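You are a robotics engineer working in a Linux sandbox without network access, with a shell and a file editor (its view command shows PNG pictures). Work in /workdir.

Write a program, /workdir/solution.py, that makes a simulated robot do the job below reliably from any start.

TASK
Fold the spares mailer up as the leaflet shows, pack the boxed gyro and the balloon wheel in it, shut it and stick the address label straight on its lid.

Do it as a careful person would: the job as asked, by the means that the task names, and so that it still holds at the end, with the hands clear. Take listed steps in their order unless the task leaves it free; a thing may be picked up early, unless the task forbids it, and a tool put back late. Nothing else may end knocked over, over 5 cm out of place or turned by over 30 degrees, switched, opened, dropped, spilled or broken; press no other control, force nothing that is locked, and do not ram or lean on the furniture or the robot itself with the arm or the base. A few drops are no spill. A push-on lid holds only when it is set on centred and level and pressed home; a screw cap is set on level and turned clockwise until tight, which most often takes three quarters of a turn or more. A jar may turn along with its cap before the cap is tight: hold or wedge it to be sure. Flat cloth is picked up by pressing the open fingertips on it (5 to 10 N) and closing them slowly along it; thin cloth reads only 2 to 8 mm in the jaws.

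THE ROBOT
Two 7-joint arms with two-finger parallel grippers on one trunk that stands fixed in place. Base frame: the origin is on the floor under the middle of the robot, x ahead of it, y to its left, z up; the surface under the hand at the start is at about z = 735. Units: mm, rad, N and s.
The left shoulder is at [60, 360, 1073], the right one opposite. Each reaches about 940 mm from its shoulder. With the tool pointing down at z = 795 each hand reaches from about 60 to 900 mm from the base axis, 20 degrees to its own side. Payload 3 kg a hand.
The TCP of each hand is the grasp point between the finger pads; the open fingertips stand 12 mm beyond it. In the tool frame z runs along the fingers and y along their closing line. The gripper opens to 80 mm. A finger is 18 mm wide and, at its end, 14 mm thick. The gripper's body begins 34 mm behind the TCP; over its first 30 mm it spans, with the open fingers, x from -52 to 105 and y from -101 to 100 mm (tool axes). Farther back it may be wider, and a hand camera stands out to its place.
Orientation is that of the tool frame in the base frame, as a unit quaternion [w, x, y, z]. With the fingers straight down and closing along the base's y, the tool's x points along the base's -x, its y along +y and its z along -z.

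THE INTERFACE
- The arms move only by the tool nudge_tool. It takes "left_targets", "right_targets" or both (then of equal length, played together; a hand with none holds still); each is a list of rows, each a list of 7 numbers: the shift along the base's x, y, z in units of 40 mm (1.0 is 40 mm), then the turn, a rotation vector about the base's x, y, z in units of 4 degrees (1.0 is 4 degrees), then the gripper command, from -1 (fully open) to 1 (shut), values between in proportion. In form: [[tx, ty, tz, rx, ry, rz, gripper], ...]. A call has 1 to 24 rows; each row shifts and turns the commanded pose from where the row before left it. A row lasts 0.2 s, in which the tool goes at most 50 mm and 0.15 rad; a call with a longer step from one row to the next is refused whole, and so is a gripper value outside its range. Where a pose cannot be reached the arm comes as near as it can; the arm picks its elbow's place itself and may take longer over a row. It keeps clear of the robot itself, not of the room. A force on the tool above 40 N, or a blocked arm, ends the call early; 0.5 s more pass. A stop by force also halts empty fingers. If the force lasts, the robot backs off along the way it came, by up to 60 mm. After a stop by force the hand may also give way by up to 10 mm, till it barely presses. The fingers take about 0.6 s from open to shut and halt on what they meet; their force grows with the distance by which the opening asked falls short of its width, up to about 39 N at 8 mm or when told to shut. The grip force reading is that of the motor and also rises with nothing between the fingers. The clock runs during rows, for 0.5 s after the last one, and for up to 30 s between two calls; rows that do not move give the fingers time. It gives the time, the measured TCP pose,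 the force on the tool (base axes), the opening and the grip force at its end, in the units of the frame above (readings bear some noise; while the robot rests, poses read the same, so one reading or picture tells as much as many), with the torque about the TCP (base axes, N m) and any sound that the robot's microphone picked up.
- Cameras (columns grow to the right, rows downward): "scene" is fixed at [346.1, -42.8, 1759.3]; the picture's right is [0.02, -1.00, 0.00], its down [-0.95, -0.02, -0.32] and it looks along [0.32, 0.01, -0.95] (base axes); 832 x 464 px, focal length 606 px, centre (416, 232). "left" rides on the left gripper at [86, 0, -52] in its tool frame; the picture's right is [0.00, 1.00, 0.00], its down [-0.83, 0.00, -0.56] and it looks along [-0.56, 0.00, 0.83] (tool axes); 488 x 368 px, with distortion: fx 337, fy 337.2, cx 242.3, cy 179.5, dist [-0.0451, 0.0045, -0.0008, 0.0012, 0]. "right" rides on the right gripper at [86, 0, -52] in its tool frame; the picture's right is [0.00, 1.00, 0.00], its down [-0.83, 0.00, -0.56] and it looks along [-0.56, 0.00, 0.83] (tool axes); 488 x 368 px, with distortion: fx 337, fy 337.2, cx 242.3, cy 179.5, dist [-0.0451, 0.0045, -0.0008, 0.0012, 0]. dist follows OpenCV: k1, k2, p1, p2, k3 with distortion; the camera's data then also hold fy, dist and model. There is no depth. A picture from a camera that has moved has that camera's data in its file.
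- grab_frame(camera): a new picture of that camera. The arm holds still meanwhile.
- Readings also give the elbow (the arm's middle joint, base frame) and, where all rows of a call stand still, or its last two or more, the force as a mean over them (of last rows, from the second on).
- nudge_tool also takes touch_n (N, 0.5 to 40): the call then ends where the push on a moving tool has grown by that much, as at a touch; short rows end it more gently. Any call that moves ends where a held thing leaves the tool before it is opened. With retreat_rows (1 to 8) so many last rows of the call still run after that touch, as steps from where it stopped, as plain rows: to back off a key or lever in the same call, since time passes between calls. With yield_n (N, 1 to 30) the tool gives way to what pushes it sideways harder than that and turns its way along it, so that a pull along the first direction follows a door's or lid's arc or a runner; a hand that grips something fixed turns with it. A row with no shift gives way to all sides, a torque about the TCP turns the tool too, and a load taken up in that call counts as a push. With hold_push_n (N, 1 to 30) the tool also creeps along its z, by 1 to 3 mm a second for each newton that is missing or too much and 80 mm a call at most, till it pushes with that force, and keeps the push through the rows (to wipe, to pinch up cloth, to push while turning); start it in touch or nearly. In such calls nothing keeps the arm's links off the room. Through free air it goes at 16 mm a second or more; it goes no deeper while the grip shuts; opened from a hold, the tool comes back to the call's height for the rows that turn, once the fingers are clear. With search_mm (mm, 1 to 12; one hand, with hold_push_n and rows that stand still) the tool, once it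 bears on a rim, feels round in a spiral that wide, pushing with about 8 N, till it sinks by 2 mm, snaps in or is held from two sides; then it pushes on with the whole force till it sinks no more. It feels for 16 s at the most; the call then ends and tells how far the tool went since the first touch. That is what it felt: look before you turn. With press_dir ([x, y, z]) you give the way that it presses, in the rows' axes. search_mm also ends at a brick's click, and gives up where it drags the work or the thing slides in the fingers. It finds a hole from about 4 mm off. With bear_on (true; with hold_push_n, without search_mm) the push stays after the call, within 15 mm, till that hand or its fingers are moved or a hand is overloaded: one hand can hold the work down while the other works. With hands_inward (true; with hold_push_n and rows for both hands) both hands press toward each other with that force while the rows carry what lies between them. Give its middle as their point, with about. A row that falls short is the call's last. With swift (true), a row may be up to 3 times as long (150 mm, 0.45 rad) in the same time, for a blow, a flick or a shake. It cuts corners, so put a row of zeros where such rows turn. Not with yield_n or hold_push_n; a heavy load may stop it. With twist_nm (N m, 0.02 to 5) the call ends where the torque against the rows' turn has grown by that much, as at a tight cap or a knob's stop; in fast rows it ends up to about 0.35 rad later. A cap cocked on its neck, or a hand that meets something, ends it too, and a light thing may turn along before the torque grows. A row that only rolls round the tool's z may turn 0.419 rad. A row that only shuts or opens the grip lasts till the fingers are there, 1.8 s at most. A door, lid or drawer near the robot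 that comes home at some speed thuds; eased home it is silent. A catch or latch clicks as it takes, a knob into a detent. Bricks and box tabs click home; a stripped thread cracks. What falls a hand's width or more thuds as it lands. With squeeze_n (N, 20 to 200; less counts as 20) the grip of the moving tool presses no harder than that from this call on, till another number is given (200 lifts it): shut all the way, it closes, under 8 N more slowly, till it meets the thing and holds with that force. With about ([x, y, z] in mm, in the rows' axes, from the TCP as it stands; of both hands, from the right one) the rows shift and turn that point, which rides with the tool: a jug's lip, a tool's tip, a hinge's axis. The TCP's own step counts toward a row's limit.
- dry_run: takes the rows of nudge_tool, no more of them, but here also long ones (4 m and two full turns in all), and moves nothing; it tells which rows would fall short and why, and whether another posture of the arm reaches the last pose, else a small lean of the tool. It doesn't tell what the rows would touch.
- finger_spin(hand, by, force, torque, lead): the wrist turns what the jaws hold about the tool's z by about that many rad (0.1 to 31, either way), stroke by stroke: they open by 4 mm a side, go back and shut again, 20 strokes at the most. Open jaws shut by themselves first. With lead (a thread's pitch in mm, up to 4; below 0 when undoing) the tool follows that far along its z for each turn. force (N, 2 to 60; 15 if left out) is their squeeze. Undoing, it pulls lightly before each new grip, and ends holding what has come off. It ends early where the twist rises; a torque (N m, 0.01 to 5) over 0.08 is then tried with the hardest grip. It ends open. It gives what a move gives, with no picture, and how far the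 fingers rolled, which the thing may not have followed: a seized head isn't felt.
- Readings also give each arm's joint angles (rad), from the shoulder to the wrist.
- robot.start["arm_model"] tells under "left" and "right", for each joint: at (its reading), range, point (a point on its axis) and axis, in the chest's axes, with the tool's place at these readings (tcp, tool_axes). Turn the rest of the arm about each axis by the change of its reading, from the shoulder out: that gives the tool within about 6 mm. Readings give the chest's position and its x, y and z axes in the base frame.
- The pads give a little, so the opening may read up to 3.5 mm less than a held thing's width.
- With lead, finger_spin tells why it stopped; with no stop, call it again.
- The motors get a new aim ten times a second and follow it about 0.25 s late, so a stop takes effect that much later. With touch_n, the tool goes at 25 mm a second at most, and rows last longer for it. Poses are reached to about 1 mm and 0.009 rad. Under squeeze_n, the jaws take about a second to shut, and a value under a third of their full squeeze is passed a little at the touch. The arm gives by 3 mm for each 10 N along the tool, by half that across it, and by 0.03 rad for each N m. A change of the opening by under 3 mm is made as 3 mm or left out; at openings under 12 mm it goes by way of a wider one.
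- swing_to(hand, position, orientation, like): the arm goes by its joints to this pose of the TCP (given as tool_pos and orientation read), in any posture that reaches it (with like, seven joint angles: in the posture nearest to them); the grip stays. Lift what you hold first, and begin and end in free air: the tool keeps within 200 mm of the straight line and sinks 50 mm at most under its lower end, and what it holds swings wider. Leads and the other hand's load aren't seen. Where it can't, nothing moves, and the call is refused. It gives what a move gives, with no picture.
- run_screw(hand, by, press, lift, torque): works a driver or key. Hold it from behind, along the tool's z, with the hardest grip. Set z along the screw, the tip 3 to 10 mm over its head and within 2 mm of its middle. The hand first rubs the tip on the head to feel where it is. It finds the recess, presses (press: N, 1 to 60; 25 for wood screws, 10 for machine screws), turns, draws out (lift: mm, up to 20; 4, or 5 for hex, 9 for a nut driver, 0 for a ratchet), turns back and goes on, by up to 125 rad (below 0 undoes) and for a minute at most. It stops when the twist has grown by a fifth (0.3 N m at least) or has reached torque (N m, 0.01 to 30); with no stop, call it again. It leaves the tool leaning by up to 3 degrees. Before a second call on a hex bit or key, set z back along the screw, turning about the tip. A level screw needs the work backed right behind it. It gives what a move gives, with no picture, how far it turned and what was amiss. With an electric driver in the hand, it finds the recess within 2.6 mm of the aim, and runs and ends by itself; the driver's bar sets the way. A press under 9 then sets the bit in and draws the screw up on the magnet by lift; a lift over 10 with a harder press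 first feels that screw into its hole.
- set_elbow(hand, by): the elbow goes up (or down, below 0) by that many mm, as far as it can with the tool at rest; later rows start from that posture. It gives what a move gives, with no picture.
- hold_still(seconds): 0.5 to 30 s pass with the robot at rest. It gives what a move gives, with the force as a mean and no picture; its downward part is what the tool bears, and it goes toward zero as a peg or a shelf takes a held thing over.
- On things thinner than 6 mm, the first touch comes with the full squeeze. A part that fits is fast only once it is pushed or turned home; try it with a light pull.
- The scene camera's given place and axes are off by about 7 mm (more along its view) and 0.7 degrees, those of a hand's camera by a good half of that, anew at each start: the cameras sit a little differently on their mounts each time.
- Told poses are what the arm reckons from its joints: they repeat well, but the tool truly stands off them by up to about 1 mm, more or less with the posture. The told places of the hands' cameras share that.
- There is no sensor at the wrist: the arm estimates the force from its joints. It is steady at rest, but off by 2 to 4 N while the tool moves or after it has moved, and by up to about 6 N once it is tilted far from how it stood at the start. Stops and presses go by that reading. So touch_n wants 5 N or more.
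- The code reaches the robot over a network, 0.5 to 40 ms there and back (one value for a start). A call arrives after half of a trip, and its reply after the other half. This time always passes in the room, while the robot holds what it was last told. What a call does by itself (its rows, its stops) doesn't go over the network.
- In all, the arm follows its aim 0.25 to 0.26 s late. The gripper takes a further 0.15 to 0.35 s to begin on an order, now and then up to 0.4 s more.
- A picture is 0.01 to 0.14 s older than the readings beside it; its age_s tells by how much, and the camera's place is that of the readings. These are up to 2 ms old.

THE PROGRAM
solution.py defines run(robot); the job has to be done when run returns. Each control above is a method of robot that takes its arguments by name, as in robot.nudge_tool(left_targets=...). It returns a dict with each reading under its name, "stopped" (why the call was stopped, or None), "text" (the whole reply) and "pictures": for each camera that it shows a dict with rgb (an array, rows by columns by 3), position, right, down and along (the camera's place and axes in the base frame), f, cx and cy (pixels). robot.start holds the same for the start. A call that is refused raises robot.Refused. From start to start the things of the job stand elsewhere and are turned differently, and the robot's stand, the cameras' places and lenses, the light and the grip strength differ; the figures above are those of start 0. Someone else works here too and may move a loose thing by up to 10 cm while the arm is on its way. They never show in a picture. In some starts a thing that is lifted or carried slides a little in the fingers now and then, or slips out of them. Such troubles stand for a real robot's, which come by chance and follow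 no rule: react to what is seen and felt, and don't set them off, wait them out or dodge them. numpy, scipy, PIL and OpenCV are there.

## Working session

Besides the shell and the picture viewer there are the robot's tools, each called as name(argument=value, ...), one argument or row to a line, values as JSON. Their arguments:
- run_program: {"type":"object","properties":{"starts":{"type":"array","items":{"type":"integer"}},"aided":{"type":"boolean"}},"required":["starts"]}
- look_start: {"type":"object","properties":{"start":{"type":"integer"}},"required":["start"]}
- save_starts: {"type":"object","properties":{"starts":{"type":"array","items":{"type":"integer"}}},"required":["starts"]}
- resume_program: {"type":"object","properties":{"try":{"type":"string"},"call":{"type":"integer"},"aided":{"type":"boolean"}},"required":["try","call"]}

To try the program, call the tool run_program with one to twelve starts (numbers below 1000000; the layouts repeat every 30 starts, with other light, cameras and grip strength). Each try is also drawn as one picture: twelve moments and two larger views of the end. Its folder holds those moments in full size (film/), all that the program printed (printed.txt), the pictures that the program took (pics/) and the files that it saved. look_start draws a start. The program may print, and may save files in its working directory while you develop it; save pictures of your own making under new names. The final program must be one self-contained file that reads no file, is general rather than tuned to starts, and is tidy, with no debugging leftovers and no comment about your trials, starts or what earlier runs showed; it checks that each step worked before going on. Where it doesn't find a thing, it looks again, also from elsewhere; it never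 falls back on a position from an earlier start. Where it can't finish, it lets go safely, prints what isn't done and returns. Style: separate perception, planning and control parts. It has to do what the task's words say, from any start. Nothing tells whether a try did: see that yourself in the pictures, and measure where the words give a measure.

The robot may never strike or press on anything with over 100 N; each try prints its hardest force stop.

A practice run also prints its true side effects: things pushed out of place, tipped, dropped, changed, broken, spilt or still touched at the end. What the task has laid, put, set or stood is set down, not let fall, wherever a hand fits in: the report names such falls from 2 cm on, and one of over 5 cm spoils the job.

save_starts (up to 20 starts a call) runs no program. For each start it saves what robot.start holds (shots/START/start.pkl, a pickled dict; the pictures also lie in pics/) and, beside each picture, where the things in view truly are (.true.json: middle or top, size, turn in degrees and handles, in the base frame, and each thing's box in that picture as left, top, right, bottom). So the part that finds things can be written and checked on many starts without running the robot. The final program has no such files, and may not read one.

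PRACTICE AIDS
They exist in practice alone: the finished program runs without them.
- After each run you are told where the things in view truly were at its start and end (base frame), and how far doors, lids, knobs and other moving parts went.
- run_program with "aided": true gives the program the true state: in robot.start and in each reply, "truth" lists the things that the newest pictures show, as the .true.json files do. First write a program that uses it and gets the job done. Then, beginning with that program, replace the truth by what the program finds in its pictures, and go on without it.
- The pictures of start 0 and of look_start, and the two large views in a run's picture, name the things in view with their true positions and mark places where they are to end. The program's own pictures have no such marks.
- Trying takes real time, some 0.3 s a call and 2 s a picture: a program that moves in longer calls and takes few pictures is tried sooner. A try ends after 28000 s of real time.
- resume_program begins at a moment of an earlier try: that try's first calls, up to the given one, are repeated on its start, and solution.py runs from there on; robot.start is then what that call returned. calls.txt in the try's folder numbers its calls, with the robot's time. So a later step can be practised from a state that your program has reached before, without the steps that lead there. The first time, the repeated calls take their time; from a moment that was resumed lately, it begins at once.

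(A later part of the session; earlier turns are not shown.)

```bash
cd /workdir; cat dev/mock.py; cat dev/model.py; cat dev/kin.py; cat dev/rv.py; cat dev/mont.py
```

```text
import sys,glob,pickle
sys.path.insert(0,'/workdir/dev')
import model as md, lay
exec(compile(''.join(open(f).read() for f in sorted(glob.glob('/workdir/src/*.py'))),'src','exec'))
np.set_printoptions(precision=1,suppress=True,linewidth=200)
S=int(sys.argv[1]); T=lay.load(S); start=pickle.load(open(f'/workdir/shots/{S}/start.pkl','rb'))
tr=lambda n:dict(x=T[n]['centre'][0],y=T[n]['centre'][1],yaw=T[n]['yaw']+90)
lab=tr('address label'); board=dict(x=lab['x']-3,y=lab['y']+345,yaw=0)
def where():
    f=sys._getframe()
    while f and not (isinstance(f.f_locals.get('self'),Job) and f.f_code.co_name in cur): f=f.f_back
    return '%s:%d'%(f.f_code.co_name,f.f_lineno-f.f_code.co_firstlineno)
def follow(h,q,P):
    lo,hi=np.array(md.AM[h]['range']).T
    for k in range(8):
        p,Q,ax,pt=md.fk(h,q); e=np.r_[(P.position-p)/1000,Rotation.from_matrix(P.axes@Q.T).as_rotvec()]
        if np.abs(e).max()<1e-4: break
        J=np.r_[np.cross(ax,p-pt).T/1000,ax.T]; q=np.clip(q+J.T@np.linalg.solve(J@J.T+1e-5*np.eye(6),e),lo,hi)
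    return q
QQ='q' in sys.argv
W={h:[] for h in HANDS}; LK={h:Linkage(start,h) for h in HANDS}
Arms.bear_down=lambda *a:None
def shelf(h,q):
    if h=='right': return 999
    return md.shelf_gap(q,board['y'])[0] if md.fk(h,q)[3][:,1].max()>board['y']+400 else 60
    p,Q,ax,pt=md.fk(h,q); Y=board['y']+620; out=[]
    for c,a,l,r in ((pt[3],ax[3],115,58),(pt[5],ax[5],130,55),(pt[1],ax[1],110,58)):
        if c is pt[1] or np.allclose(c,pt[1]): continue
        out.append(Y-c[1]-l*abs(a[1])-r*math.sqrt(1-a[1]**2))
    out+=[Y-v[:,1].max() for v in md.hand(p,Q,80).values()]
    return min(out)
LAST=[0]; _po=Linkage.posture
def _pp(s,P,sw):
    LAST[0]=_po(s,P,sw); t,r,_=s.forward(LAST[0])
    if abs(r-sw)>1 or np.linalg.norm(t.origin-P.position)>1: print('POSTURE MISSED',where(),sw,r,LAST[0])
    return LAST[0]
Linkage.posture=_pp
class R:
    class Refused(Exception): pass
    def __init__(s): s.start=start; s.r=dict(start); s.r['stopped']=None; s.t=0; s.k=0; s.P={h:Arms(s).aim[h] for h in HANDS}; s.seen=set(); s.q={h:np.array(start[h+'_joint angles'],float) for h in HANDS}
    def put(s,h,P):
        s.P[h]=P; x,y,z,w=Rotation.from_matrix(P.axes).as_quat(); s.r.update({h+'_tool_pos':P.position,h+'_orientation':[w,x,y,z],h+'_gripper_width':max(P.opening,3) if not s.w else s.w})
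    w=0
    def check(s):
        H={h:md.hand(P.position,P.axes,P.opening) for h,P in s.P.items()}
        c=md.clear(H['left'],H['right'],6)
        room={'feeder':md.box((lab['x']-21,lab['x']+97),(lab['y']-60,lab['y']+60),(747,822)),'label':md.box((lab['x']-45,lab['x']+45),(lab['y']-33,lab['y']+33),(821,822))}
        c+=md.clear(H['right'],room,6)
        g=md.arms_gap(s.q['left'],s.q['right']); c+=[g] if g[0]<8 else []
        f=sys._getframe(); 
        while f and not (isinstance(f.f_locals.get('self'),Job) and f.f_code.co_name in cur): f=f.f_back
        if c and f and (f.f_lineno,c[0][1:]) not in s.seen: s.seen.add((f.f_lineno,c[0][1:])); print('   near',f.f_code.co_name,f.f_lineno-f.f_code.co_firstlineno,c[:2])
    def nudge_tool(s,left_targets=None,right_targets=None,**k):
        n=len(left_targets or right_targets); assert n<=24; s.t+=.2*n+.5; s.k+=1
        for i in range(n):
            for h,rows in (('left',left_targets),('right',right_targets)):
                if rows:
                    r=np.array(rows[i]); assert np.linalg.norm(r[:3])*40<=50 and np.radians(np.linalg.norm(r[3:6])*4)<=.15,r
                    P=s.P[h]; s.put(h,Pose(P.position+40*r[:3],Rotation.from_rotvec(np.radians(4*r[3:6])).as_matrix()@P.axes,40-40*r[6]))
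                    s.q[h]=q=follow(h,s.q[h],s.P[h]); s.r[h+'_joint angles']=q; lo,hi=np.array(md.AM[h]['range']).T; m=np.minimum(q-lo,hi-q); W[h].append((q[5],LK[h].forward(q)[1],m.min(),m.argmin()+1,s.k,shelf(h,q)))
            if CHECK and (i%3==0 or i==n-1): s.check()
        if QQ: print(s.k,where(),*[(h[0],np.round(s.q[h],2).tolist(),round(LK[h].forward(s.q[h])[1]),round(shelf(h,s.q[h]))) for h,t in (('left',left_targets),('right',right_targets)) if t])
        return dict(s.r)
    def hold_still(s,seconds): s.t+=seconds; s.k+=1; return dict(s.r)
    def swing_to(s,hand,position,orientation,like):
        w,x,y,z=orientation; s.put(hand,Pose(np.array(position),Rotation.from_quat([x,y,z,w]).as_matrix(),s.P[hand].opening)); s.t+=3; s.q[hand]=np.array(like); s.r[hand+'_joint angles']=s.q[hand]; return dict(s.r)
    def set_elbow(s,hand,by):
        s.q[hand]=LAST[0]; s.r[hand+'_joint angles']=s.q[hand]; s.t+=2; return dict(s.r)
CHECK='c' in sys.argv
cur=[n for n in dir(Job) if n[0]!='_' and n not in('look','look_from','look_around')]
robot=R(); job=Job(robot); truth={MAILER:tr('spares mailer'),BOARD:board,GYRO:tr('boxed gyro'),WHEEL:tr('balloon wheel'),LABEL:lab}
pics=[0]
def View(*a): pics[0]+=1
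Arms.shoot=lambda *a:None
def search(shape,views,area,z=0):
    if job.station: v=job.station.local(Frame.of(job.box).origin)[1]; return job.station.moved((0,v*(abs(v)<30),0)).state(),1
    return truth[shape],1
flap_angle=lambda *a:90
stands_upright=lambda *a:True
def find(shape,views,area,z=0):
    if z==CARD: robot.w=0; return {**job.box,'y':job.box['y']-30}
    robot.w={GYRO:45,WHEEL:52}.get(shape,0); return truth[shape]
class Fit:
    def __init__(s,shape,guess,spread,*a,**k): s.state=dict(guess); s.error={k:1 for k in spread}
    def support(s,*a): return 1
for name,step in job.steps():
    try: step()
    except Trouble as e: print('TROUBLE',e)
    o=''
    for h in HANDS:
        w=np.array(W[h]); W[h]=[]
        o+=' | %s q6 %5.2f sw %3.0f..%3.0f lim %.2f(%d) %s'%(h[0],w[:,0].min(),w[:,1].min(),w[:,1].max(),w[:,2].min(),w[w[:,2].argmin(),3],'shelf %4.0f'%w[:,5].min() if h=='left' else '') if len(w) else ' |'+' '*48
    print('%-24s t=%3.0f'%(name,robot.t),o)
import numpy as np, cv2, pickle, math
from scipy.spatial import ConvexHull, cKDTree
from scipy.spatial.transform import Rotation as Rot
from lib0 import Rx,Ry,Rz,DOWN,rv
AM=pickle.load(open('/workdir/shots/0/start.pkl','rb'))['arm_model']
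CH=np.array([0,0,1073.])
def fk(h,q):
    m=AM[h];R=np.eye(3);t=np.zeros(3);ax=[];pt=[]
    for i in range(7):
        a=np.array(m['axis'][i]);a=a/np.linalg.norm(a);p=np.array(m['point'][i])
        ax.append(R@a);pt.append(R@p+t+CH)
        Q=Rot.from_rotvec(a*(q[i]-m['at'][i])).as_matrix()
        t=R@(p-Q@p)+t;R=R@Q
    return R@np.array(m['tcp'])+t+CH,R@np.array(m['tool_axes']).T,np.array(ax),np.array(pt)
def ik(h,p,R,q=None,it=60):
    m=AM[h];lo,hi=np.array(m['range']).T;q=np.array(m['at'] if q is None else q,float)
    for k in range(it):
        P,Q,ax,pt=fk(h,q)
        e=np.r_[(p-P)/300,Rot.from_matrix(R@Q.T).as_rotvec()]
        J=np.r_[np.cross(ax,P-pt).T/300,ax.T]
        Ji=J.T@np.linalg.inv(J@J.T+1e-3*np.eye(6))
        g=-0.1*np.array([0,0,1,0,0,0,0])*q+0.3*(np.maximum(0,lo+0.3-q)-np.maximum(0,q-hi+0.3))
        d=Ji@e+(np.eye(7)-Ji@J)@g*(k<it-8)
        q=np.clip(q+d*min(1,0.3/(np.abs(d).max()+1e-9)),lo,hi)
    P,Q,ax,pt=fk(h,q)
    return q,np.linalg.norm(p-P)+300*Rot.from_matrix(R@Q.T).magnitude(),np.minimum(q-lo,hi-q)
def box(x,y,z): return np.array([[a,b,c] for a in x for b in y for c in z],float)
def cyl(a,b,r,n=12):
    a,b=np.array(a,float),np.array(b,float);d=(b-a)/np.linalg.norm(b-a);e=np.cross(d,[0.3,0.5,0.8]);e/=np.linalg.norm(e);f=np.cross(d,e)
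    return np.array([c+r*(e*math.cos(t)+f*math.sin(t)) for c in (a,b) for t in np.arange(n)*2*math.pi/n])
def hand_parts(g):
    P={}
    for s,n in ((1,'+'),(-1,'-')):
        o=g/2
        P['tip'+n]=box((-9,9),(s*o,s*(o+14)),(-6,12))
        P['fin'+n]=np.r_[box((-9,9),(s*(o+9),s*(o+14)),(-6,)),box((-11,11),(s*(o+10),s*(o+26)),(-23,-34))]
    P['body']=np.r_[box((-19,19),(-95,95),(-34,)),box((-23,23),(-101,101),(-46,-100)),box((-31,31),(-35,35),(-75,-100)),box((-20,20),(-92,92),(-112,))]
    P['block']=box((-52,-28),(-18,18),(-83,-45))
    P['cam']=np.array([[x,y,z] for x,z in ((94,-47),(111,-68),(92,-81),(73,-61)) for y in (-14,14)],float)
    P['brk']=cyl((25,0,-94),(85,0,-70),5,6)
    P['l7']=cyl((0,0,-100),(0,0,-200),45)
    P['grip']=box((-25,25),(30,92),(-160,-112))
    P['cable']=box((-8,8),(-100,-40),(-128,-100))
    return P
def hand(p,R,g,h=None,q=None):
    P={k:v@R.T+p for k,v in hand_parts(g).items()}
    if h is not None:
        _,_,ax,pt=fk(h,q)
        w=pt[5];top=p-R[:,2]*210
        P['l6']=cyl(p-R[:,2]*200,p-R[:,2]*262,48)
        P['wrist']=cyl(w-ax[5]*50,w+ax[5]*50,52)
        d=(pt[4]-pt[3]);P['fore']=cyl(w,pt[3],55)
    return P
def extr(poly): return np.array([[u,v,z] for u,v in poly for z in (-1.5,1.5)],float)
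def mir(poly): return poly+[(u,-v) for u,v in poly[::-1]]
def hinge(pv,ax,a):
    R=rv(ax,a) if abs(a)>1e-9 else np.eye(3);pv=np.array(pv,float);T=np.eye(4);T[:3,:3]=R;T[:3,3]=pv-R@pv;return T
def mailer(**a):
    g=lambda k:a.get(k,0);T={'base':hinge((56.5,0,0),(0,1,0),g('pitch'))@hinge((0,98*np.sign(g('roll')),0),(-1,0,0),g('roll'))};S={'base':mir([(-56.5,98),(56.5,98)])}
    T['F']=T['base']@hinge((-56.5,0,0),(0,1,0),g('F'));S['F']=mir([(-56.5,96),(-114,96)])
    T['B']=T['base']@hinge((56.5,0,0),(0,-1,0),g('B'));S['B']=mir([(56.5,96),(114,96)])
    T['lid']=T['B']@hinge((114,0,0),(0,-1,0),g('lid'));S['lid']=mir([(114,87),(224,87)])
    T['tuck']=T['lid']@hinge((224,0,0),(0,-1,0),g('tuck'));S['tuck']=mir([(224,83),(260,83),(272,77),(278,62)])
    for s,n in ((1,'L'),(-1,'R')):
        H=lambda v,k:hinge((0,s*v,0),(s,0,0),g(n+k))
        for w,t in (('F',-1),('B',1)):
            T[n+w+'e']=T[w]@H(95,w+'e');S[n+w+'e']=[(t*u,s*v) for u,v in ((59,95),(59,145),(63,149),(97,149),(111,125),(113,95))]
        T[n+'o']=T['base']@H(98,'o');S[n+'o']=[(-58,s*98),(58,s*98),(58,s*156),(-58,s*156)]
        T[n+'t']=T[n+'o']@H(156,'t');S[n+'t']=[(-54,s*156),(54,s*156),(54,s*163),(-54,s*163)]
        T[n+'i']=T[n+'t']@H(163,'i');S[n+'i']=[(-54,s*163),(54,s*163),(51,s*220),(-51,s*220)]
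        T[n+'w']=T['lid']@H(87,'w');S[n+'w']=[(u,s*v) for u,v in ((117,87),(120,101),(130,114),(145,127),(164,137),(197,137),(217,87))]
    return {k:extr(S[k])@T[k][:3,:3].T+T[k][:3,3] for k in S},T
def room(du=0):
    return {'board':box((-117+du,283+du),(-450,450),(-13.5,-1.5)),'table':box((-127+du,500),(-600,600),(-40,-13.5)),
            'feeder':box((65+du,183+du),(-405,-285),(-1.5,73.5)),'label':box((41+du,131+du),(-378,-312),(73.4,74))}
def gap(A,B):
    """separating-axis clearance of two convex point sets (lower bound; negative = overlap)"""
    if (A.min(0)-B.max(0)).max()>25 or (B.min(0)-A.max(0)).max()>25: return 25
    D=(A[:,None]-B[None]).reshape(-1,3);return float(ConvexHull(D).equations[:,3].max())
def clear(A,B,lim=8,skip=()):
    out=[(round(gap(a,b),1),i,j) for i,a in A.items() for j,b in B.items() if not any((i.startswith(s) and j==t) for s,t in skip)]
    return sorted(o for o in out if o[0]<lim)
def draw(groups,view,size=(520,420),scale=1.1,centre=(0,0,70)):
    az,el=view;a,e=math.radians(az),math.radians(el)
    d=np.array([math.cos(a)*math.cos(e),math.sin(a)*math.cos(e),-math.sin(e)]);r=np.array([math.sin(a),-math.cos(a),0]);dn=np.cross(d,r)
    W,H=size;im=np.full((H,W,3),255,np.uint8);Z=np.full((H,W),1e9);ID=np.zeros((H,W),int);k=0
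    for P,col in groups:
        for V in P.values():
            k+=1;S=(V-centre)@np.array([r,dn,d]).T*scale+[W/2,H/2,0];hl=ConvexHull(S)
            for tri,eq in zip(hl.simplices,hl.equations):
                if eq[2]>-1e-3: continue
                m=np.zeros((H,W),np.uint8);cv2.fillConvexPoly(m,np.round(S[tri,:2]*8).astype(np.int32),1,8,3);y,x=np.nonzero(m)
                z=np.clip(-(eq[0]*x+eq[1]*y+eq[3])/eq[2],S[tri,2].min(),S[tri,2].max());ok=z<Z[y,x]
                Z[y[ok],x[ok]]=z[ok];ID[y[ok],x[ok]]=k;im[y[ok],x[ok]]=np.array(col)*(0.65-0.3*eq[2]-0.12*eq[1]).clip(0,1)
    im[1:,1:][(ID[1:,1:]!=ID[:-1,1:])|(ID[1:,1:]!=ID[1:,:-1])]=0
    return im
def arm_parts(h,q,g=40):
    p,R,ax,pt=fk(h,q); s=1 if h=='right' else -1
    W=pt[5]; z5=pt[5]-pt[4]; f=ax[4]*s; y5=ax[5]*s; t=R[:,2]
    P={}
    P['upper']=cyl(pt[1],pt[2],58,8)
    P['elbow']=cyl(pt[3]-ax[3]*112,pt[3]+ax[3]*112,56,8)
    P['fore']=cyl(W-f*400,W-f*200,56,8)
    P['flat']=np.r_[cyl(W+y5*45,W+y5*128,52,8),cyl(W-f*200,W-f*200+y5*95,45,8)]
    P['l6']=np.r_[cyl(W-y5*56,W+y5*44,50,8),cyl(pt[6]-t*((pt[6]-W)@t)-t*82,pt[6]-t*((pt[6]-W)@t)+t*51,46,8)]
    H=hand(p,R,g)
    for k in ('body','cam','l7','grip','cable','block'): P[k]=H[k]
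    return P
def gap2(A,B):
    if (A.min(0)-B.max(0)).max()>60 or (B.min(0)-A.max(0)).max()>60: return 60
    D=(A[:,None]-B[None]).reshape(-1,3);return min(60,float(ConvexHull(D).equations[:,3].max()))
def arms_gap(ql,qr):
    A,B=arm_parts('left',ql),arm_parts('right',qr); hand_=('body','cam','block','cable','grip')
    return min((round(gap2(a,b)),i,j) for i,a in A.items() for j,b in B.items() if not(i in hand_ and j in hand_))
def shelf_gap(q,by):
    A=arm_parts('left',q); S={'up':box((-200,1500),(by+620,by+1000),(1285,1500)),'low':box((-200,1500),(by+620,by+1000),(878,1060))}
    return min((round(gap2(a,b)),i,j) for i,a in A.items() for j,b in S.items())
import sys,glob,pickle
sys.path.insert(0,'/workdir/dev')
import model as md
exec(compile(''.join(open(f).read() for f in sorted(glob.glob('/workdir/src/*.py'))),'src','exec'))
np.set_printoptions(precision=2,suppress=True,linewidth=220)
def swivel(h,q):
    _,_,ax,pt=md.fk(h,q); S=pt[1];E=pt[3];W=pt[5]; d=(W-S)/np.linalg.norm(W-S)
    up=np.array([0,0,1.]);up-=d*(up@d);up/=np.linalg.norm(up); o=np.cross(up,d)*SIDE[h]
    return math.degrees(math.atan2((E-S)@o,(E-S)@up)),E
def ik_sw(h,P,sw,q=None):
    q=np.array([0.2,0.6,0.2,2.1,-0.3*np.sign(sw+.1),0.7,0] if q is None else q,float)
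    for k in range(60):
        p,Q,ax,pt=md.fk(h,q); s0=swivel(h,q)[0]
        e=np.r_[(P.position-p)/300,Rotation.from_matrix(P.axes@Q.T).as_rotvec(),math.radians(sw-s0)]
        if np.abs(e).max()<1e-3: break
        J=np.r_[np.cross(ax,p-pt).T/300,ax.T,[[math.radians(swivel(h,q+np.eye(7)[i]*1e-4)[0]-s0)/1e-4 for i in range(7)]]]
        d=J.T@np.linalg.solve(J@J.T+1e-4*np.eye(7),e); q=q+d*min(1,0.3/np.abs(d).max())
    return q,np.abs(e).max()
# views and fits of a run
from pt import *
import pickle
def load_run(name):
    D=pickle.load(open(f'/workdir/runs/{name}/dev.pkl','rb'))
    P=[p for p in sorted(glob.glob(f'/workdir/runs/{name}/pics/*.png')) if '/000_' not in p]
    return D,P
def shot_calls(D):
    used={c['n'] for c in D['calls']}; first=min(used)
    return [n for n in range(first,max(used)+5) if n not in used]
def views_of(D,P,fit):
    S=shot_calls(D); m={k:v.copy() for k,v in fit['mounts'].items()}
    pngs=[P[S.index(n)] for n,_ in fit['views']]
    return [view(p,m) for p in pngs],pngs
def paint(v,png,e,f):
    im=cv2.imread(png); 
    for st,col in ((e,(0,255,0)),(f,(0,0,255))):
        cv2.drawContours(im,cv2.findContours(silhouette(MAILER,st,v),cv2.RETR_LIST,cv2.CHAIN_APPROX_NONE)[0],-1,col,1)
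    return im
import sys,cv2,numpy as np
# usage: mont.py out cols scale files...
out,cols,sc=sys.argv[1],int(sys.argv[2]),float(sys.argv[3])
ims=[]
for f in sys.argv[4:]:
    im=cv2.imread(f); im=cv2.resize(im,None,fx=sc,fy=sc,interpolation=cv2.INTER_CUBIC if sc>1 else cv2.INTER_AREA)
    cv2.putText(im,f.split('/')[-1][:-4],(5,18),0,0.6,(0,255,255),2); ims.append(im)
H=max(i.shape[0] for i in ims);W=max(i.shape[1] for i in ims)
ims=[np.pad(i,((0,H-i.shape[0]),(0,W-i.shape[1]),(0,0))) for i in ims]
while len(ims)%cols: ims.append(ims[0]*0)
cv2.imwrite(out,np.vstack([np.hstack(ims[i:i+cols]) for i in range(0,len(ims),cols)]))
```

```bash
cd /workdir; cat runs/063_start0/log.txt | cut -c1-210 | sed -n 60,330p
```

```text
== raising the front wall after call 64
65 t113 raise_front_wall:4 lr 591,-13,749 y7 t0   | l[-1,0,1] w80 s11 r[0,-2,1] w44 s56  
66 t115 raise_front_wall:5 l 591,-13,748 y7 t0   | l[-6,2,19] w80 s11 r[0,-2,1] w44  
67 t116 raise_front_wall:6 l 592,-13,748 y7 t0   | l[-7,3,21] w80 s11 r[0,-2,1] w44  
68 t117 raise_front_wall:7 r 592,-13,748 y7 t0   | l[-8,3,22] w80 r[0,-1,0] w44 s57  
69 t120 raise_front_wall:7 r 596,-13,748 y8 t0 F=65  | l[1,0,18] w80 r[-5,-2,1] w45 s56  
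70 t122 raise_front_wall:7 r 596,-13,748 y8 t0 F=63  | l[0,0,19] w80 r[-3,-1,0] w44 s62  
71 t122 raise_front_wall:8 l 596,-13,748 y8 t0   | l[2,0,14] w80 s11 r[-3,1,0] w44  
72 t124 raise_front_wall:9 r 595,-14,748 y8 t0 B=87 F=90  | l[0,0,14] w80 r[3,3,2] w3 s62  
73 t126 raise_front_wall:11 l 594,-15,749 y7 t0   | l[-1,0,1] w80 s9 r[0,0,4] w3  
74 t127 raise_front_wall:13 r 585,-10,748 y0 t0 F=91  | l[0,0,0] w80 r[0,-3,5] w3 s62  
75 t128 raise_front_wall:13 r 585,-9,748 y0 t0   | l[0,0,0] w80 r[0,-2,9] w3 s62  
76 t129 raise_front_wall:13 r 585,-9,748 y0 t0   | l[0,0,0] w80 r[-1,-4,14] w3 s62  
== taking it in the left hand after call 76
77 t132 hold_for_right_side:1 l 585,-9,748 y0 t0   | l[1,0,1] w40 s20 r[-1,-4,14] w3  
78 t133 hold_for_right_side:1 l 585,-9,748 y1 t0   | l[1,0,0] w2 s20 r[-1,-3,14] w3  
79 t134 hold_for_right_side:1 r 585,-9,749 y1 t0   | l[-1,0,1] w2 r[-1,0,0] w40 s62  
80 t136 hold_for_right_side:1 r 585,-10,749 y0 t0 B=85  | l[0,0,1] w2 r[0,0,0] w80 s62  
81 t137 hold_for_right_side:2 l 585,-9,749 y0 t0   | l[-1,-1,1] w2 s20 r[0,0,0] w80  
82 t138 hold_for_right_side:2 l 585,-9,749 y0 t0   | l[-1,-1,2] w2 s20 r[0,0,0] w80  
83 t138 hold_for_right_side:2 l 585,-9,748 y0 t0   | l[-3,1,10] w2 s20 r[0,0,0] w80  
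84 t140 hold_for_right_side:2 l 585,-9,748 y0 t0   | l[-3,2,14] w2 s20 r[0,0,0] w80  
== folding the right ears after call 84
85 t140 fold_ears:2 r 585,-9,748 y0 t0   | l[-3,3,14] w2 r[-2,0,0] w80 s63  
86 t141 fold_ears:2 w 585,-9,748 y0 t0   | l[-3,2,14] w2 r[-1,0,0] w80  
88 t143 fold_ears:2 r 585,-9,748 y0 t0   | l[-2,2,14] w2 r[1,0,1] w80 s53  
89 t144 fold_ears:2 w 585,-9,748 y0 t0   | l[-2,2,14] w2 r[1,0,1] w80  
   FIT mailer [87, 90] err [ 1.9 -0.   0.2] sup 0.84 n242 x=586.9(0.2) y=-9.0(0.2) yaw=0.2(0.1) lid=-26.6(1.1) back=87.0(0.5)
91 t146 fold_ears:7 r 585,-9,748 y0 t0   | l[-2,1,12] w2 r[0,0,0] w80 s61  
92 t149 fold_ears:8 r 586,-10,748 y0 t0   | l[-2,0,15] w2 r[-1,0,1] w80 s72  
93 t151 fold_ears:8 r 584,-11,748 y-1 t0 RBe=48  | l[-2,4,16] w2 r[1,0,1] w50 s74  
94 t154 fold_ears:8 r 585,-10,749 y0 t0 RBe=16  | l[-2,1,15] w2 r[-1,-1,1] w80 s49  
95 t155 fold_ears:9 r 586,-10,748 y0 t0   | l[-1,0,14] w2 r[0,-1,1] w80 s59  
96 t158 fold_ears:12 r 586,-10,749 y0 t0   | l[-3,2,16] w2 r[-1,-1,1] w80 s55  
97 t159 fold_ears:12 r 586,-9,749 y0 t0 RBe=105  | l[-3,1,17] w2 r[-1,-1,2] w80 s56  
98 t162 fold_ears:12 r 587,-9,748 y1 t0 B=90 RBe=159  | l[-2,3,16] w2 r[0,-2,1] w80 s58  
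99 t168 fold_ears:13 w 587,-9,749 y1 t0 B=82 RBe=157  | l[-1,1,15] w2 r[0,-2,1] w80  
100 t171 fold_ears:14 r 587,-10,749 y1 t0 RBe=92  | l[-1,1,14] w2 r[-1,-1,1] w80 s55  
101 t172 fold_ears:14 r 587,-10,749 y1 t0   | l[-1,1,15] w2 r[0,-1,1] w80 s54  
102 t173 fold_ears:12 r 587,-10,749 y1 t0   | l[-1,1,15] w2 r[0,0,0] w80 s55  
103 t174 fold_ears:12 r 586,-10,749 y1 t0   | l[-1,0,14] w2 r[-1,-1,0] w80 s54  
104 t177 fold_ears:12 r 588,-8,749 y1 t0 RFe=162  | l[0,2,13] w2 r[0,-1,0] w80 s60  
105 t184 fold_ears:13 w 587,-9,749 y0 t0 RFe=159  | l[0,1,13] w2 r[0,-1,0] w80  
106 t186 fold_ears:14 r 587,-9,749 y0 t0 RFe=93  | l[0,2,14] w2 r[0,0,0] w80 s55  
107 t188 fold_ears:15 r 587,-9,748 y0 t0   | l[0,2,15] w2 r[0,-1,0] w0 s57  
108 t191 fold_ears:15 r 587,-10,748 y0 t0 B=92  | l[0,1,14] w2 r[1,-1,4] w0 s56  
109 t192 fold_ears:15 r 587,-10,748 y0 t0 B=90  | l[0,1,14] w2 r[0,-1,1] w0 s57  
110 t193 fold_ears:15 r 587,-10,749 y0 t0   | l[0,2,13] w2 r[0,-2,0] w0 s55  
111 t195 fold_ears:17 r 587,-10,748 y0 t0   | l[-1,5,16] w2 r[0,-1,0] w80 s61  
112 t196 fold_ears:17 w 587,-10,748 y0 t0   | l[-1,5,16] w2 r[0,-1,1] w80  
   FIT mailer [113] err [1.2 1.  0.2] sup 0.92 n106 x=588.2(0.2) y=-9.0(0.4) yaw=0.2(0.1)
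   FLAP right back ear 92
   FLAP right front ear 92
== locking the right wall after call 113
114 t198 lock_side_wall:3 r 587,-10,749 y0 t0   | l[0,1,14] w2 r[-1,-1,0] w0 s57  
115 t201 lock_side_wall:3 r 587,-10,748 y0 t0   | l[0,1,13] w2 r[0,-8,4] w0 s57  
116 t205 lock_side_wall:3 r 587,-8,748 y1 t0 Ri=50 Ro=11 Rt=16  | l[0,2,12] w2 r[-2,-4,1] w0 s70  
117 t208 lock_side_wall:3 r 587,-8,749 y1 t0 Ri=34 Ro=61 Rt=9  | l[0,2,14] w2 r[0,0,0] w0 s70  
118 t210 lock_side_wall:3 r 587,-9,749 y1 t0 Ro=73  | l[0,1,13] w2 r[0,-2,0] w80 s70  
119 t213 lock_side_wall:6 r 587,-9,748 y1 t0 Ri=82 Ro=90 Rt=16  | l[-1,1,14] w2 r[1,-1,2] w55 s70  
120 t214 lock_side_wall:6 r 587,-8,748 y1 t0 Ri=134 Rt=13  | l[-2,4,15] w2 r[-1,-2,2] w32 s61  
121 t216 lock_side_wall:6 r 587,-10,749 y1 t0 RBe=90 RFe=90 Ri=136 Rt=21  | l[0,1,14] w2 r[-1,1,1] w23 s58  
122 t217 lock_side_wall:6 r 588,-10,749 y1 t0 Ri=126 Rt=50  | l[2,0,13] w2 r[0,-4,0] w10 s58  
123 t219 lock_side_wall:7 r 587,-10,748 y0 t0 Ri=121 Rt=34  | l[0,0,15] w2 r[-1,2,1] w37 s65  
124 t224 lock_side_wall:7 r 587,-10,748 y0 t0 Ri=107 Rt=70  | l[1,-2,13] w2 r[-2,8,14] w37 s56  
125 t226 lock_side_wall:7 r 587,-12,748 y0 t0 Ri=101 Rt=79  | l[2,-5,13] w2 r[-1,14,10] w38 s53  
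126 t228 lock_side_wall:7 r 586,-12,748 y0 t0 Ri=91 Rt=90  | l[3,-6,12] w2 r[-5,6,25] w36 s57  
127 t229 lock_side_wall:7 r 586,-12,749 y0 t0   | l[1,-4,14] w2 r[0,0,0] w60 s58  
128 t231 lock_side_wall:9 r 586,-12,749 y0 t0   | l[1,-3,14] w2 r[0,1,0] w80 s62  
129 t232 lock_side_wall:9 w 586,-12,749 y0 t0   | l[1,-4,14] w2 r[0,0,1] w80  
   FIT mailer [130] err [1.5 0.1 0.2] sup 0.99 n70 x=587.5(0.2) y=-11.9(0.3) yaw=0.2(0.2) right outer=89.2(0.9)
   FIT mailer [130] err [ 1.6 -0.1  0.2] sup 0.99 n70 x=587.6(0.2) y=-12.1(0.2) yaw=0.2(0.2)
== taking it in the right hand after call 130
131 t235 hold_for_left_side:3 r 586,-11,749 y0 t0   | l[-1,-3,15] w2 r[0,0,1] w40 s67  
132 t236 hold_for_left_side:3 r 588,-10,748 y1 t0   | l[1,-2,14] w2 r[-4,1,1] w2 s67  
133 t238 hold_for_left_side:3 l 590,-10,749 y0 t0   | l[0,0,0] w40 s20 r[-2,-1,3] w2  
134 t239 hold_for_left_side:3 l 590,-10,749 y0 t0   | l[0,0,-1] w80 s12 r[0,-1,2] w2  
135 t242 hold_for_left_side:5 r 681,-84,749 y0 t0   | l[0,0,1] w80 r[-1,-1,2] w2 s67  
136 t243 hold_for_left_side:5 r 681,-84,748 y0 t0   | l[0,0,1] w80 r[-2,0,6] w2 s67  
137 t244 hold_for_left_side:5 r 681,-84,748 y0 t0   | l[0,0,1] w80 r[-4,-2,12] w2 s67  
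== folding the left ears after call 137
138 t245 fold_ears:2 l 682,-83,748 y0 t0   | l[-1,0,0] w80 s22 r[-3,-1,12] w2  
139 t246 fold_ears:2 w 682,-83,748 y0 t0   | l[-2,0,1] w80 r[-3,-2,12] w2  
141 t248 fold_ears:2 l 682,-83,748 y0 t0   | l[0,0,1] w80 s16 r[-3,-1,12] w2  
142 t249 fold_ears:2 w 682,-83,748 y0 t0   | l[0,-1,1] w80 r[-3,-1,11] w2  
   FIT mailer [140, 143] err [1.  1.  0.1] sup 0.81 n241 x=683.0(0.2) y=-82.0(0.3) yaw=0.1(0.1) lid=-27.9(1.1) back=91.6(0.5)
144 t253 fold_ears:8 l 682,-83,748 y0 t0   | l[0,0,2] w80 s40 q6=0.33 r[-1,-1,12] w2  
145 t255 fold_ears:8 l 681,-83,748 y1 t0 LBe=49  | l[3,1,0] w50 s43 r[-1,0,13] w2  
146 t258 fold_ears:8 l 682,-83,748 y1 t0 LBe=17  | l[0,0,1] w80 s14 r[0,1,11] w2  
147 t260 fold_ears:9 l 682,-83,748 y1 t0   | l[-1,0,0] w80 s37 r[-1,0,12] w2  
148 t262 fold_ears:12 l 682,-83,748 y1 t0   | l[-1,0,2] w80 s22 r[-5,-2,12] w2  
149 t264 fold_ears:12 l 682,-83,748 y0 t0 LBe=104  | l[0,1,2] w80 s25 r[0,1,11] w2  
150 t267 fold_ears:12 l 682,-83,748 y0 t0 LBe=162  | l[0,0,1] w80 s27 r[-1,1,12] w2  
151 t273 fold_ears:13 w 682,-83,748 y0 t0   | l[0,0,1] w80 r[0,1,11] w2  
152 t275 fold_ears:14 l 682,-83,748 y0 t0 LBe=95  | l[0,0,1] w80 s23 r[-1,1,11] w2  
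153 t276 fold_ears:14 l 682,-83,748 y0 t0   | l[0,1,1] w80 s23 r[0,-2,11] w2  
154 t277 fold_ears:12 l 682,-83,748 y0 t0   | l[1,0,0] w80 s28 r[-2,-2,12] w2  
155 t279 fold_ears:12 l 682,-83,748 y0 t0   | l[0,0,1] w80 s27 r[-1,0,12] w2  
156 t282 fold_ears:12 l 683,-84,748 y0 t0 LFe=160  | l[1,0,0] w80 s37 r[-1,-1,12] w2  
157 t289 fold_ears:13 w 683,-84,748 y0 t0   | l[1,0,0] w80 r[-2,-1,12] w2  
158 t291 fold_ears:14 l 683,-84,748 y0 t0 LFe=94  | l[0,0,1] w80 s29 r[-2,-1,12] w2  
159 t293 fold_ears:15 l 683,-84,748 y0 t0   | l[0,0,1] w0 s32 r[-1,-1,12] w2  
160 t296 fold_ears:15 l 682,-84,748 y0 t0   | l[0,0,3] w0 s31 r[-2,-1,12] w2  
161 t297 fold_ears:15 l 682,-84,748 y0 t0   | l[0,0,1] w0 s31 r[-2,-1,12] w2  
162 t298 fold_ears:15 l 682,-84,748 y0 t0   | l[0,0,2] w0 s29 r[-1,-1,10] w2  
163 t300 fold_ears:17 l 682,-84,748 y0 t0 B=91  | l[0,0,0] w80 s36 r[-1,-1,11] w2  
164 t300 fold_ears:17 w 682,-84,748 y0 t0   | l[0,0,0] w80 r[-2,-1,11] w2  
   FIT mailer [165] err [1.3 1.5 0. ] sup 0.93 n112 x=683.3(0.2) y=-82.5(0.3) yaw=0.0(0.1)
   FLAP left back ear 92
   FLAP left front ear 88
== locking the left wall after call 165
166 t302 lock_side_wall:2 l 682,-84,748 y0 t0   | l[0,0,0] w80 s23 r[-2,-1,12] w2  
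167 t304 lock_side_wall:3 l 682,-84,748 y0 t0   | l[0,0,1] w0 s19 r[-2,-2,12] w2  
168 t306 lock_side_wall:3 l 682,-84,748 y0 t0   | l[0,4,1] w0 s18 r[-2,-1,12] w2  
169 t311 lock_side_wall:3 l 683,-85,748 y0 t0 Li=20 Lo=11 Lt=43  | l[1,2,1] w0 s33 r[-2,-3,12] w2  
170 t314 lock_side_wall:3 l 683,-85,748 y0 t0 Li=13 Lo=58 Lt=31  | l[1,1,2] w0 s33 r[-2,-2,12] w2  
171 t316 lock_side_wall:3 l 683,-85,748 y0 t0 Lo=72  | l[0,1,1] w80 s32 r[-2,-2,11] w2  
172 t319 lock_side_wall:6 l 683,-85,748 y0 t0 Li=18 Lo=90 Lt=75  | l[1,0,4] w55 s34 r[-1,-2,11] w2  
173 t321 lock_side_wall:6 l 683,-85,749 y0 t0 Li=50 Lt=98  | l[-1,-1,3] w31 s24 r[-1,0,0] w2  STOP stopped in row 6 (left hand): the held thing left the tool; the commanded pose is now the measured one
174 t322 lock_side_wall:6 r 682,-85,748 y0 t0   | l[-2,0,2] w31 r[2,-1,7] w2 s66  
175 t323 lock_side_wall:6 l 681,-84,749 y0 t0   | l[0,-3,1] w31 s23 r[2,0,7] w2  
176 t325 lock_side_wall:6 l 680,-83,749 y0 t0 LBe=92 LFe=92 Li=62  | l[0,-1,3] w22 s20 r[0,1,2] w2  STOP stopped in row 3 (left hand): the held thing left the tool; the commanded pose is now the measured one
177 t326 lock_side_wall:6 r 680,-83,748 y0 t0   | l[0,-1,2] w22 r[1,2,7] w2 s66  
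178 t327 lock_side_wall:6 l 680,-83,748 y0 t0   | l[0,-3,3] w22 s20 r[1,1,7] w2  
179 t328 lock_side_wall:6 l 680,-84,748 y0 t0 LBe=90 LFe=90 Li=111 Lt=69  | l[2,-1,6] w9 s20 r[1,0,7] w2  
180 t330 lock_side_wall:7 l 680,-84,748 y0 t0 Li=86 Lo=88 Lt=73  | l[0,-1,0] w36 s26 r[-1,-1,7] w2  
181 t336 lock_side_wall:7 l 679,-80,748 y1 t0 Li=94 Lt=76 Rt=88  | l[-2,-12,10] w37 s16 r[2,6,6] w2  
182 t337 lock_side_wall:7 l 679,-79,748 y1 t0 Li=104 Lt=70  | l[-1,-14,10] w37 s14 r[2,9,6] w2  
183 t339 lock_side_wall:7 l 679,-79,748 y1 t0   | l[-9,-4,24] w36 s17 r[3,8,5] w2  
184 t341 lock_side_wall:7 l 680,-82,748 y1 t0   | l[-1,0,2] w60 s19 r[-1,0,7] w2  
185 t343 lock_side_wall:9 l 680,-83,748 y0 t0   | l[0,0,0] w80 s19 r[-2,-1,7] w2  
186 t344 lock_side_wall:9 w 680,-83,748 y0 t0   | l[0,0,0] w80 r[-2,-1,7] w2  
   FIT mailer [187] err [0.9 2.7 0.1] sup 0.96 n76 x=680.9(0.2) y=-80.3(0.3) yaw=0.1(0.2) left outer=91.2(1.0)
   FIT mailer [187] err [0.8 2.6 0.2] sup 0.95 n76 x=680.8(0.2) y=-80.4(0.3) yaw=0.2(0.2)
== letting go of the tray after call 187
188 t346 leave_tray:1 l 680,-83,748 y0 t0   | l[-1,0,0] w80 s17 r[-2,-1,7] w2  
189 t349 leave_tray:1 l 680,-83,748 y0 t0   | l[0,-1,1] w80 s-4 r[-2,-1,7] w2  
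190 t352 leave_tray:2 r 585,0,749 y0 t1   | l[0,0,1] w80 r[-1,-1,0] w2 s66  
191 t353 leave_tray:2 r 586,1,749 y0 t0   | l[0,0,1] w80 r[-1,-1,1] w2 s66  
192 t354 leave_tray:2 r 586,1,748 y0 t0   | l[0,0,1] w80 r[-2,-2,7] w2 s66  
193 t355 leave_tray:2 r 586,1,748 y0 t0   | l[0,0,1] w80 r[-4,-4,15] w2 s66  
194 t356 leave_tray:3 r 586,1,748 y0 t0   | l[0,0,1] w80 r[-1,0,0] w40 s66  
195 t358 leave_tray:3 r 586,1,748 y0 t0   | l[0,0,1] w80 r[-1,0,0] w80 s66  
196 t360 leave_tray:4 lr 586,1,748 y0 t0   | l[1,-2,0] w80 s-2 r[-1,0,1] w80 s60  
197 t360 leave_tray:4 w 586,1,748 y0 t0   | l[0,-1,0] w80 r[-1,0,2] w80  
200 t362 leave_tray:4 lr 586,1,748 y0 t0   | l[0,0,1] w80 s-1 r[-1,0,1] w80 s67  
201 t364 leave_tray:4 w 586,1,748 y0 t0   | l[0,0,1] w80 r[-1,0,1] w80  
   FIT mailer [198, 199, 202, 203] err [ 1.  -0.2  0.3] sup 0.69 n292 x=587.0(0.1) y=0.8(0.2) yaw=0.3(0.1) lid=-22.2(0.5)
== packing the gyro after call 203
204 t368 pack:6 l 586,1,748 y0 t0   | l[0,-1,-1] w80 s-5 r[0,0,0] w80  
205 t368 pack:6 w 586,1,748 y0 t0   | l[0,0,0] w80 r[-1,0,0] w80  
   FIT boxed gyro [206] err [ 1.1  1.7 -0.2] sup 0.79 n68 x=764.1(0.3) y=317.7(0.4) yaw=-34.2(0.6)
   FIND boxed gyro [206] score 0.72 
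207 t373 pack:6 l 586,1,748 y0 t0   | l[0,0,0] w80 s-1 r[0,0,-1] w80  
208 t374 pack:6 w 586,1,748 y0 t0   | l[0,0,1] w80 r[-1,0,-1] w80  
209 t375 pack:6 w 586,1,748 y0 t0   | l[0,0,1] w80 r[0,0,-1] w80  
   FIT boxed gyro [210] err [ 2.3  1.3 -0.4] sup 0.66 n68 x=765.3(0.3) y=317.3(0.3) yaw=-34.4(0.6)
   FIND boxed gyro [210] score 0.61 
211 t378 pack:7 l 586,1,748 y0 t0   | l[-1,-1,1] w80 s-1 r[0,-1,0] w80  
212 t380 pack:8 l 586,1,748 y0 t0   gyro[764, 316, 756, 146, 0] | l[-1,-1,1] w44 s-1 r[0,-1,0] w80  
213 t381 pack:9 w 586,1,748 y0 t0   | l[-1,-1,1] w44 r[0,-1,0] w80  
214 t386 pack:13 l 586,1,748 y0 t0 Li=103  gyro[585, 132, 829, -90, 0] | l[0,0,0] w44 s-12 r[-1,0,1] w80  
215 t388 pack:13 l 586,1,748 y0 t0   gyro[591, -36, 786, -90, 0] | l[1,0,2] w44 s-15 r[-1,0,1] w80  
216 t390 pack:14 l 586,1,748 y0 t0   gyro[590, -35, 767, -90, 0] | l[0,0,1] w44 s-16 r[-2,-1,0] w80  
217 t391 pack:17 l 586,1,748 y0 t0   gyro[590, -35, 758, -90, 0] | l[1,-1,1] w54 s-15 r[-2,-1,0] w80  
218 t392 pack:18 l 586,1,748 y0 t0   | l[0,1,0] w54 s-14 r[-2,-1,1] w80  
219 t394 pack:19 l 586,1,748 y0 t0   | l[0,0,0] w80 s-11 r[-1,0,1] w80  
220 t395 pack:19 w 586,1,748 y0 t0   | l[0,0,0] w80 r[-1,0,1] w80  
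   FIT boxed gyro [221] err [-0.5  2.   0.6] sup 0.60 n68 x=589.5(0.5) y=-33.0(0.2) yaw=-89.4(0.6)
   FIND boxed gyro [221] score 0.58 
== packing the wheel after call 221
222 t397 pack:6 l 586,1,748 y0 t0   | l[0,-2,0] w80 s-12 r[-2,0,0] w80  
223 t398 pack:6 w 586,1,748 y0 t0   | l[0,-1,-1] w80 r[-2,0,0] w80  
   FIT balloon wheel [224] err [ 0.9  2.3 77. ] sup 1.00 n48 x=590.9(0.2) y=274.3(0.2) yaw=0.0(0.1)
   FIND balloon wheel [224] score 0.90 
225 t400 pack:6 l 586,1,748 y0 t0   | l[0,-1,2] w80 s-13 r[-1,-1,0] w80  
226 t401 pack:6 w 586,1,748 y0 t0   | l[0,-1,1] w80 r[-1,-1,1] w80  
227 t402 pack:6 w 586,1,748 y0 t0   | l[0,-1,1] w80 r[-1,-1,1] w80  
   FIT balloon wheel [228] err [-0.1  2.  77. ] sup 1.00 n29 x=589.9(0.4) y=274.0(0.3) yaw=0.0(0.1)
   FIND balloon wheel [228] score 0.89 
229 t404 pack:7 l 586,1,748 y0 t0   | l[0,0,0] w80 s-13 r[-1,-1,1] w80  
230 t406 pack:8 l 586,1,748 y0 t0 Li=79 Lo=86 Lt=62 wheel[590, 273, 756, -77, 1] | l[0,0,1] w49 s-13 r[-1,-1,1] w80  
231 t407 pack:9 w 586,1,748 y0 t0 Li=59 Lo=51 Lt=55  | l[0,0,1] w49 r[-1,-1,1] w80  
232 t410 pack:13 l 586,1,748 y0 t0 Lo=45 Lt=57 wheel[588, 38, 787, -77, 1] | l[0,1,2] w49 s-15 r[0,0,1] w80  
233 t412 pack:14 l 586,1,748 y0 t0 Li=64 Lo=41 Lt=60 wheel[589, 38, 767, -76, 1] | l[0,-1,1] w49 s-15 r[0,0,1] w80  
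234 t413 pack:17 l 585,3,748 y0 t0 Lo=37  gyro[590, -33, 758, 270, 0] wheel[589, 39, 758, -76, 0] | l[0,-1,1] w62 s-15 r[0,0,1] w80  
235 t415 pack:18 l 585,3,748 y0 t0 Li=59 Lo=40 Lt=57  | l[-1,0,0] w62 s-14 r[0,-1,0] w80  
236 t416 pack:19 l 585,3,748 y0 t0   | l[-1,-1,0] w80 s-12 r[-1,0,0] w80  
237 t416 pack:19 w 585,3,748 y0 t0   | l[-1,0,0] w80 r[-1,0,0] w80  
   FIT balloon wheel [238] err [ 0.6  1.3 76. ] sup 1.00 n43 x=589.6(0.3) y=40.3(0.2) yaw=0.0(0.1)
   FIND balloon wheel [238] score 0.91 
== creasing the wings after call 238
239 t420 crease_wings:2 lr 585,3,748 y0 t0   | l[-1,0,1] w80 s-4 r[-2,0,1] w80 s67  
240 t420 crease_wings:2 w 585,3,748 y0 t0   | l[0,0,0] w80 r[-1,0,1] w80  
   FIT mailer [241, 242] err [ 2.5 -0.1 -0.4] sup 0.54 n140 x=587.5(0.3) y=2.9(0.2) yaw=-0.4(0.2) lid=-21.2(0.5)
243 t422 crease_wings:5 r 585,3,748 y0 t0   | l[0,0,1] w80 r[0,-1,0] w80 s37  
244 t425 crease_wings:6 lr 585,3,748 y0 t0   | l[0,1,-1] w66 s-7 r[0,0,1] w80 s44  
245 t426 crease_wings:7 r 585,3,748 y0 t0   | l[0,1,-1] w66 r[-1,0,1] w80 s43  
246 t428 crease_wings:7 r 594,3,748 y0 t0 lid=-19 T=17  gyro[598, -34, 758, 270, 0] wheel[597, 39, 758, -77, 0] | l[0,1,-1] w66 r[-1,0,2] w2 s44  
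247 t429 crease_wings:7 r 584,2,750 y0 t1 lid=-11 T=8  gyro[587, -34, 760, 270, 1] wheel[586, 38, 760, -77, 1] | l[0,0,-1] w66 r[-1,0,0] w2 s43  
248 t431 crease_wings:8 l 584,2,750 y0 t1   | l[1,1,1] w66 s-5 r[-1,0,0] w2  
249 t434 crease_wings:8 l 573,-2,750 y0 t1 B=89 Lw=94 Lo=47 T=12  gyro[576, -38, 761, 270, 1] wheel[575, 34, 760, -76, 1] | l[1,3,1] w66 s-1 r[-2,-3,1] w2  
250 t436 crease_wings:8 l 588,1,749 y-1 t1 B=90 Lw=161 Lo=49 lid=-6 T=6  gyro[589, -35, 760, 269, 1] wheel[589, 37, 759, -77, 1] | l[0,3,1] w21 s0 r[0,-2,1] w2  
251 t437 crease_wings:8 l 590,1,749 y0 t0 Lw=172  gyro[591, -35, 760, 270, 0] wheel[591, 37, 759, -77, 0] | l[-1,3,0] w6 s0 r[1,-1,1] w2  
252 t438 crease_wings:10 r 592,-1,749 y2 t0   gyro[595, -36, 759, -88, 0] wheel[592, 36, 759, -75, 0] | l[1,1,0] w5 r[-2,0,0] w60 s42  
253 t439 crease_wings:11 l 592,-1,749 y2 t0   | l[0,2,12] w5 s0 r[-2,0,0] w60  
254 t441 crease_wings:12 r 593,-1,749 y2 t0   gyro[596, -36, 759, -88, 0] | l[-1,4,11] w5 r[-1,1,-1] w66 s50  
255 t442 crease_wings:12 r 593,-1,748 y2 t0   gyro[596, -36, 758, -88, 0] wheel[592, 36, 758, -75, 0] | l[0,2,11] w5 r[-1,0,2] w66 s70  
256 t444 crease_wings:13 r 593,-1,748 y2 t0  wheel[592, 35, 758, -75, 0] | l[1,0,10] w5 r[-2,1,2] w66 s23  
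257 t445 crease_wings:14 r 593,-1,748 y2 t0   | l[1,1,10] w5 r[-2,0,2] w66 s24  
258 t448 crease_wings:14 r 591,0,748 y2 t0 Rw=101  gyro[594, -36, 758, -89, 0] wheel[591, 36, 758, -75, 0] | l[1,3,12] w5 r[-2,-2,1] w66 s34  
259 t450 crease_wings:14 r 592,0,748 y2 t0 Rw=153  | l[1,2,10] w5 r[-1,-2,2] w19 s37  
260 t451 crease_wings:14 r 589,2,749 y0 t0 Rw=172  gyro[590, -34, 759, 269, 0] wheel[590, 38, 759, -77, 0] | l[-1,3,12] w6 r[0,-3,1] w6 s37  
261 t456 crease_wings:15 w 589,2,749 y0 t0   | l[0,3,12] w6 r[0,-3,1] w6  
262 t459 crease_wings:16 r 591,1,748 y1 t0 Rw=101  gyro[593, -35, 758, -89, 0] wheel[591, 37, 758, -76, 0] | l[1,3,10] w5 r[-1,1,1] w66 s34  
263 t460 crease_wings:16 r 591,1,748 y1 t0   | l[2,2,11] w5 r[-2,1,2] w66 s32  
264 t461 crease_wings:17 w 591,1,748 y1 t0   | l[2,2,11] w5 r[-1,1,2] w66  
266 t464 crease_wings:18 r 591,1,748 y1 t0   | l[2,2,12] w5 r[-1,0,1] w66 s80  
267 t466 crease_wings:19 r 591,0,748 y1 t0   | l[2,3,10] w5 r[0,-1,0] w70 s41  
268 t467 crease_wings:20 r 591,0,749 y1 t0   gyro[593, -35, 759, -89, 0] wheel[591, 37, 759, -76, 0] | l[0,3,11] w5 r[0,0,0] w70 s58  
269 t468 crease_wings:21 r 591,0,748 y1 t0   gyro[593, -35, 758, -89, 0] wheel[591, 37, 758, -76, 0] | l[0,3,12] w5 r[0,0,2] w70 s58  
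270 t472 crease_wings:21 r 591,0,749 y1 t0 T=106  gyro[593, -35, 759, -89, 0] wheel[591, 37, 759, -76, 0] | l[-1,3,11] w5 r[0,-2,6] w70 s57  
271 t473 crease_wings:21 r 593,-1,748 y2 t0 T=108  gyro[596, -36, 758, -88, 0] wheel[592, 36, 758, -75, 0] | l[-3,2,12] w5 r[4,0,4] w37 s56  
272 t476 crease_wings:22 l 593,-1,748 y2 t0 Lw=105 Lo=43 lid=-4  | l[2,1,1] w66 s-1 r[-1,-1,3] w37  
273 t476 crease_wings:22 l 593,-1,748 y2 t0  wheel[593, 36, 758, -75, 0] | l[1,-1,0] w66 s-2 r[-1,-2,4] w37  
274 t477 crease_wings:23 w 593,0,748 y2 t0   | l[2,1,1] w66 r[-1,0,3] w37  
== shutting the lid after call 275
276 t481 shut_lid:2 l 594,0,748 y2 t0   | l[0,0,1] w80 s-4 r[-1,0,3] w37  
277 t482 shut_lid:2 w 594,0,748 y2 t0   | l[0,0,1] w80 r[-1,1,3] w37  
279 t484 shut_lid:2 l 594,0,748 y2 t0   | l[0,0,1] w80 s-4 r[-1,1,2] w37  
280 t485 shut_lid:2 w 594,0,748 y2 t0   | l[0,0,1] w80 r[-1,0,3] w37  
   FIT mailer [278, 281] err [ 0.9 -1.9 -0.2] sup 0.38 n138 x=594.9(0.2) y=-1.9(0.8) yaw=1.8(0.2) lid=-3.3(2.7)
282 t488 shut_lid:4 l 594,0,748 y2 t0   | l[1,1,0] w70 s-2 r[-1,0,3] w37  
283 t491 shut_lid:4 l 594,-1,748 y2 t0 Li=55 Lo=41 Lt=68 wheel[594, 36, 758, -75, 0] | l[-6,6,23] w70 s-2 r[-1,-1,2] w37  
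284 t492 shut_lid:5 r 594,-1,748 y2 t0 lid=3  gyro[597, -37, 758, -88, 0] wheel[594, 35, 758, -75, 0] | l[-5,6,23] w70 r[-1,3,2] w37 s55  
285 t494 shut_lid:5 r 593,-2,748 y1 t0 LBe=95 LFe=96 Li=103 Lw=113 Lo=47 Lt=20 lid=17  gyro[595, -37, 758, -89, 0] wheel[593, 35, 758, -76, 0] | l[-5,6,25] w70 r[8,0,14] w38 s52  
286 t495 shut_lid:5 r 596,-2,748 y2 t0 Li=73 Lw=110 Lo=42 Lt=51 lid=28  gyro[599, -38, 758, -89, 0] wheel[596, 34, 758, -75, 0] | l[0,1,4] w70 r[-2,-2,5] w38 s48  STOP stopped in row 4 (left hand): the force on
287 t497 shut_lid:5 l 596,-2,748 y2 t0 LBe=92 LFe=92 Li=62 Lw=105 Lo=40 Lt=62  | l[-1,2,28] w70 s-2 r[0,-1,2] w38  
288 t499 give_up:4 l 597,-3,748 y2 t0 LFe=89 Li=68 Lt=56 label[708, -350, 822, 0, 0] | l[0,1,1] w80 s-2 r[-1,-2,3] w38  
289 t502 give_up:5 l 597,-2,748 y2 t0 Li=60 Lw=103  | l[-1,1,0] w80 s-1 r[-1,-2,3] w38  
290 t503 give_up:4 r 597,-2,748 y2 t0 lid=30 T=101  | l[-1,0,0] w80 r[-1,-1,3] w58 s48  
291 t505 give_up:5 r 597,-2,748 y2 t0 Lt=41 lid=12 T=65 wheel[597, 34, 758, -75, 0] | l[1,1,-1] w80 r[-1,-2,0] w58 s47  
END {'B': 90.4, 'lid': 12.0, 'F': 91.2, 'LBe': 92.5, 'RBe': 90.1, 'RFe': 90.1, 'Ri': 90.8, 'Ro': 90.5, 'Rt': 88.1, 'LFe': 89.4, 'Li': 60.2, 'Lo': 39.7, 'Lt': 40.7, 'T': 64.7, 'Lw': 103.4, 'Rw': 101.3} [([180.1,
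```

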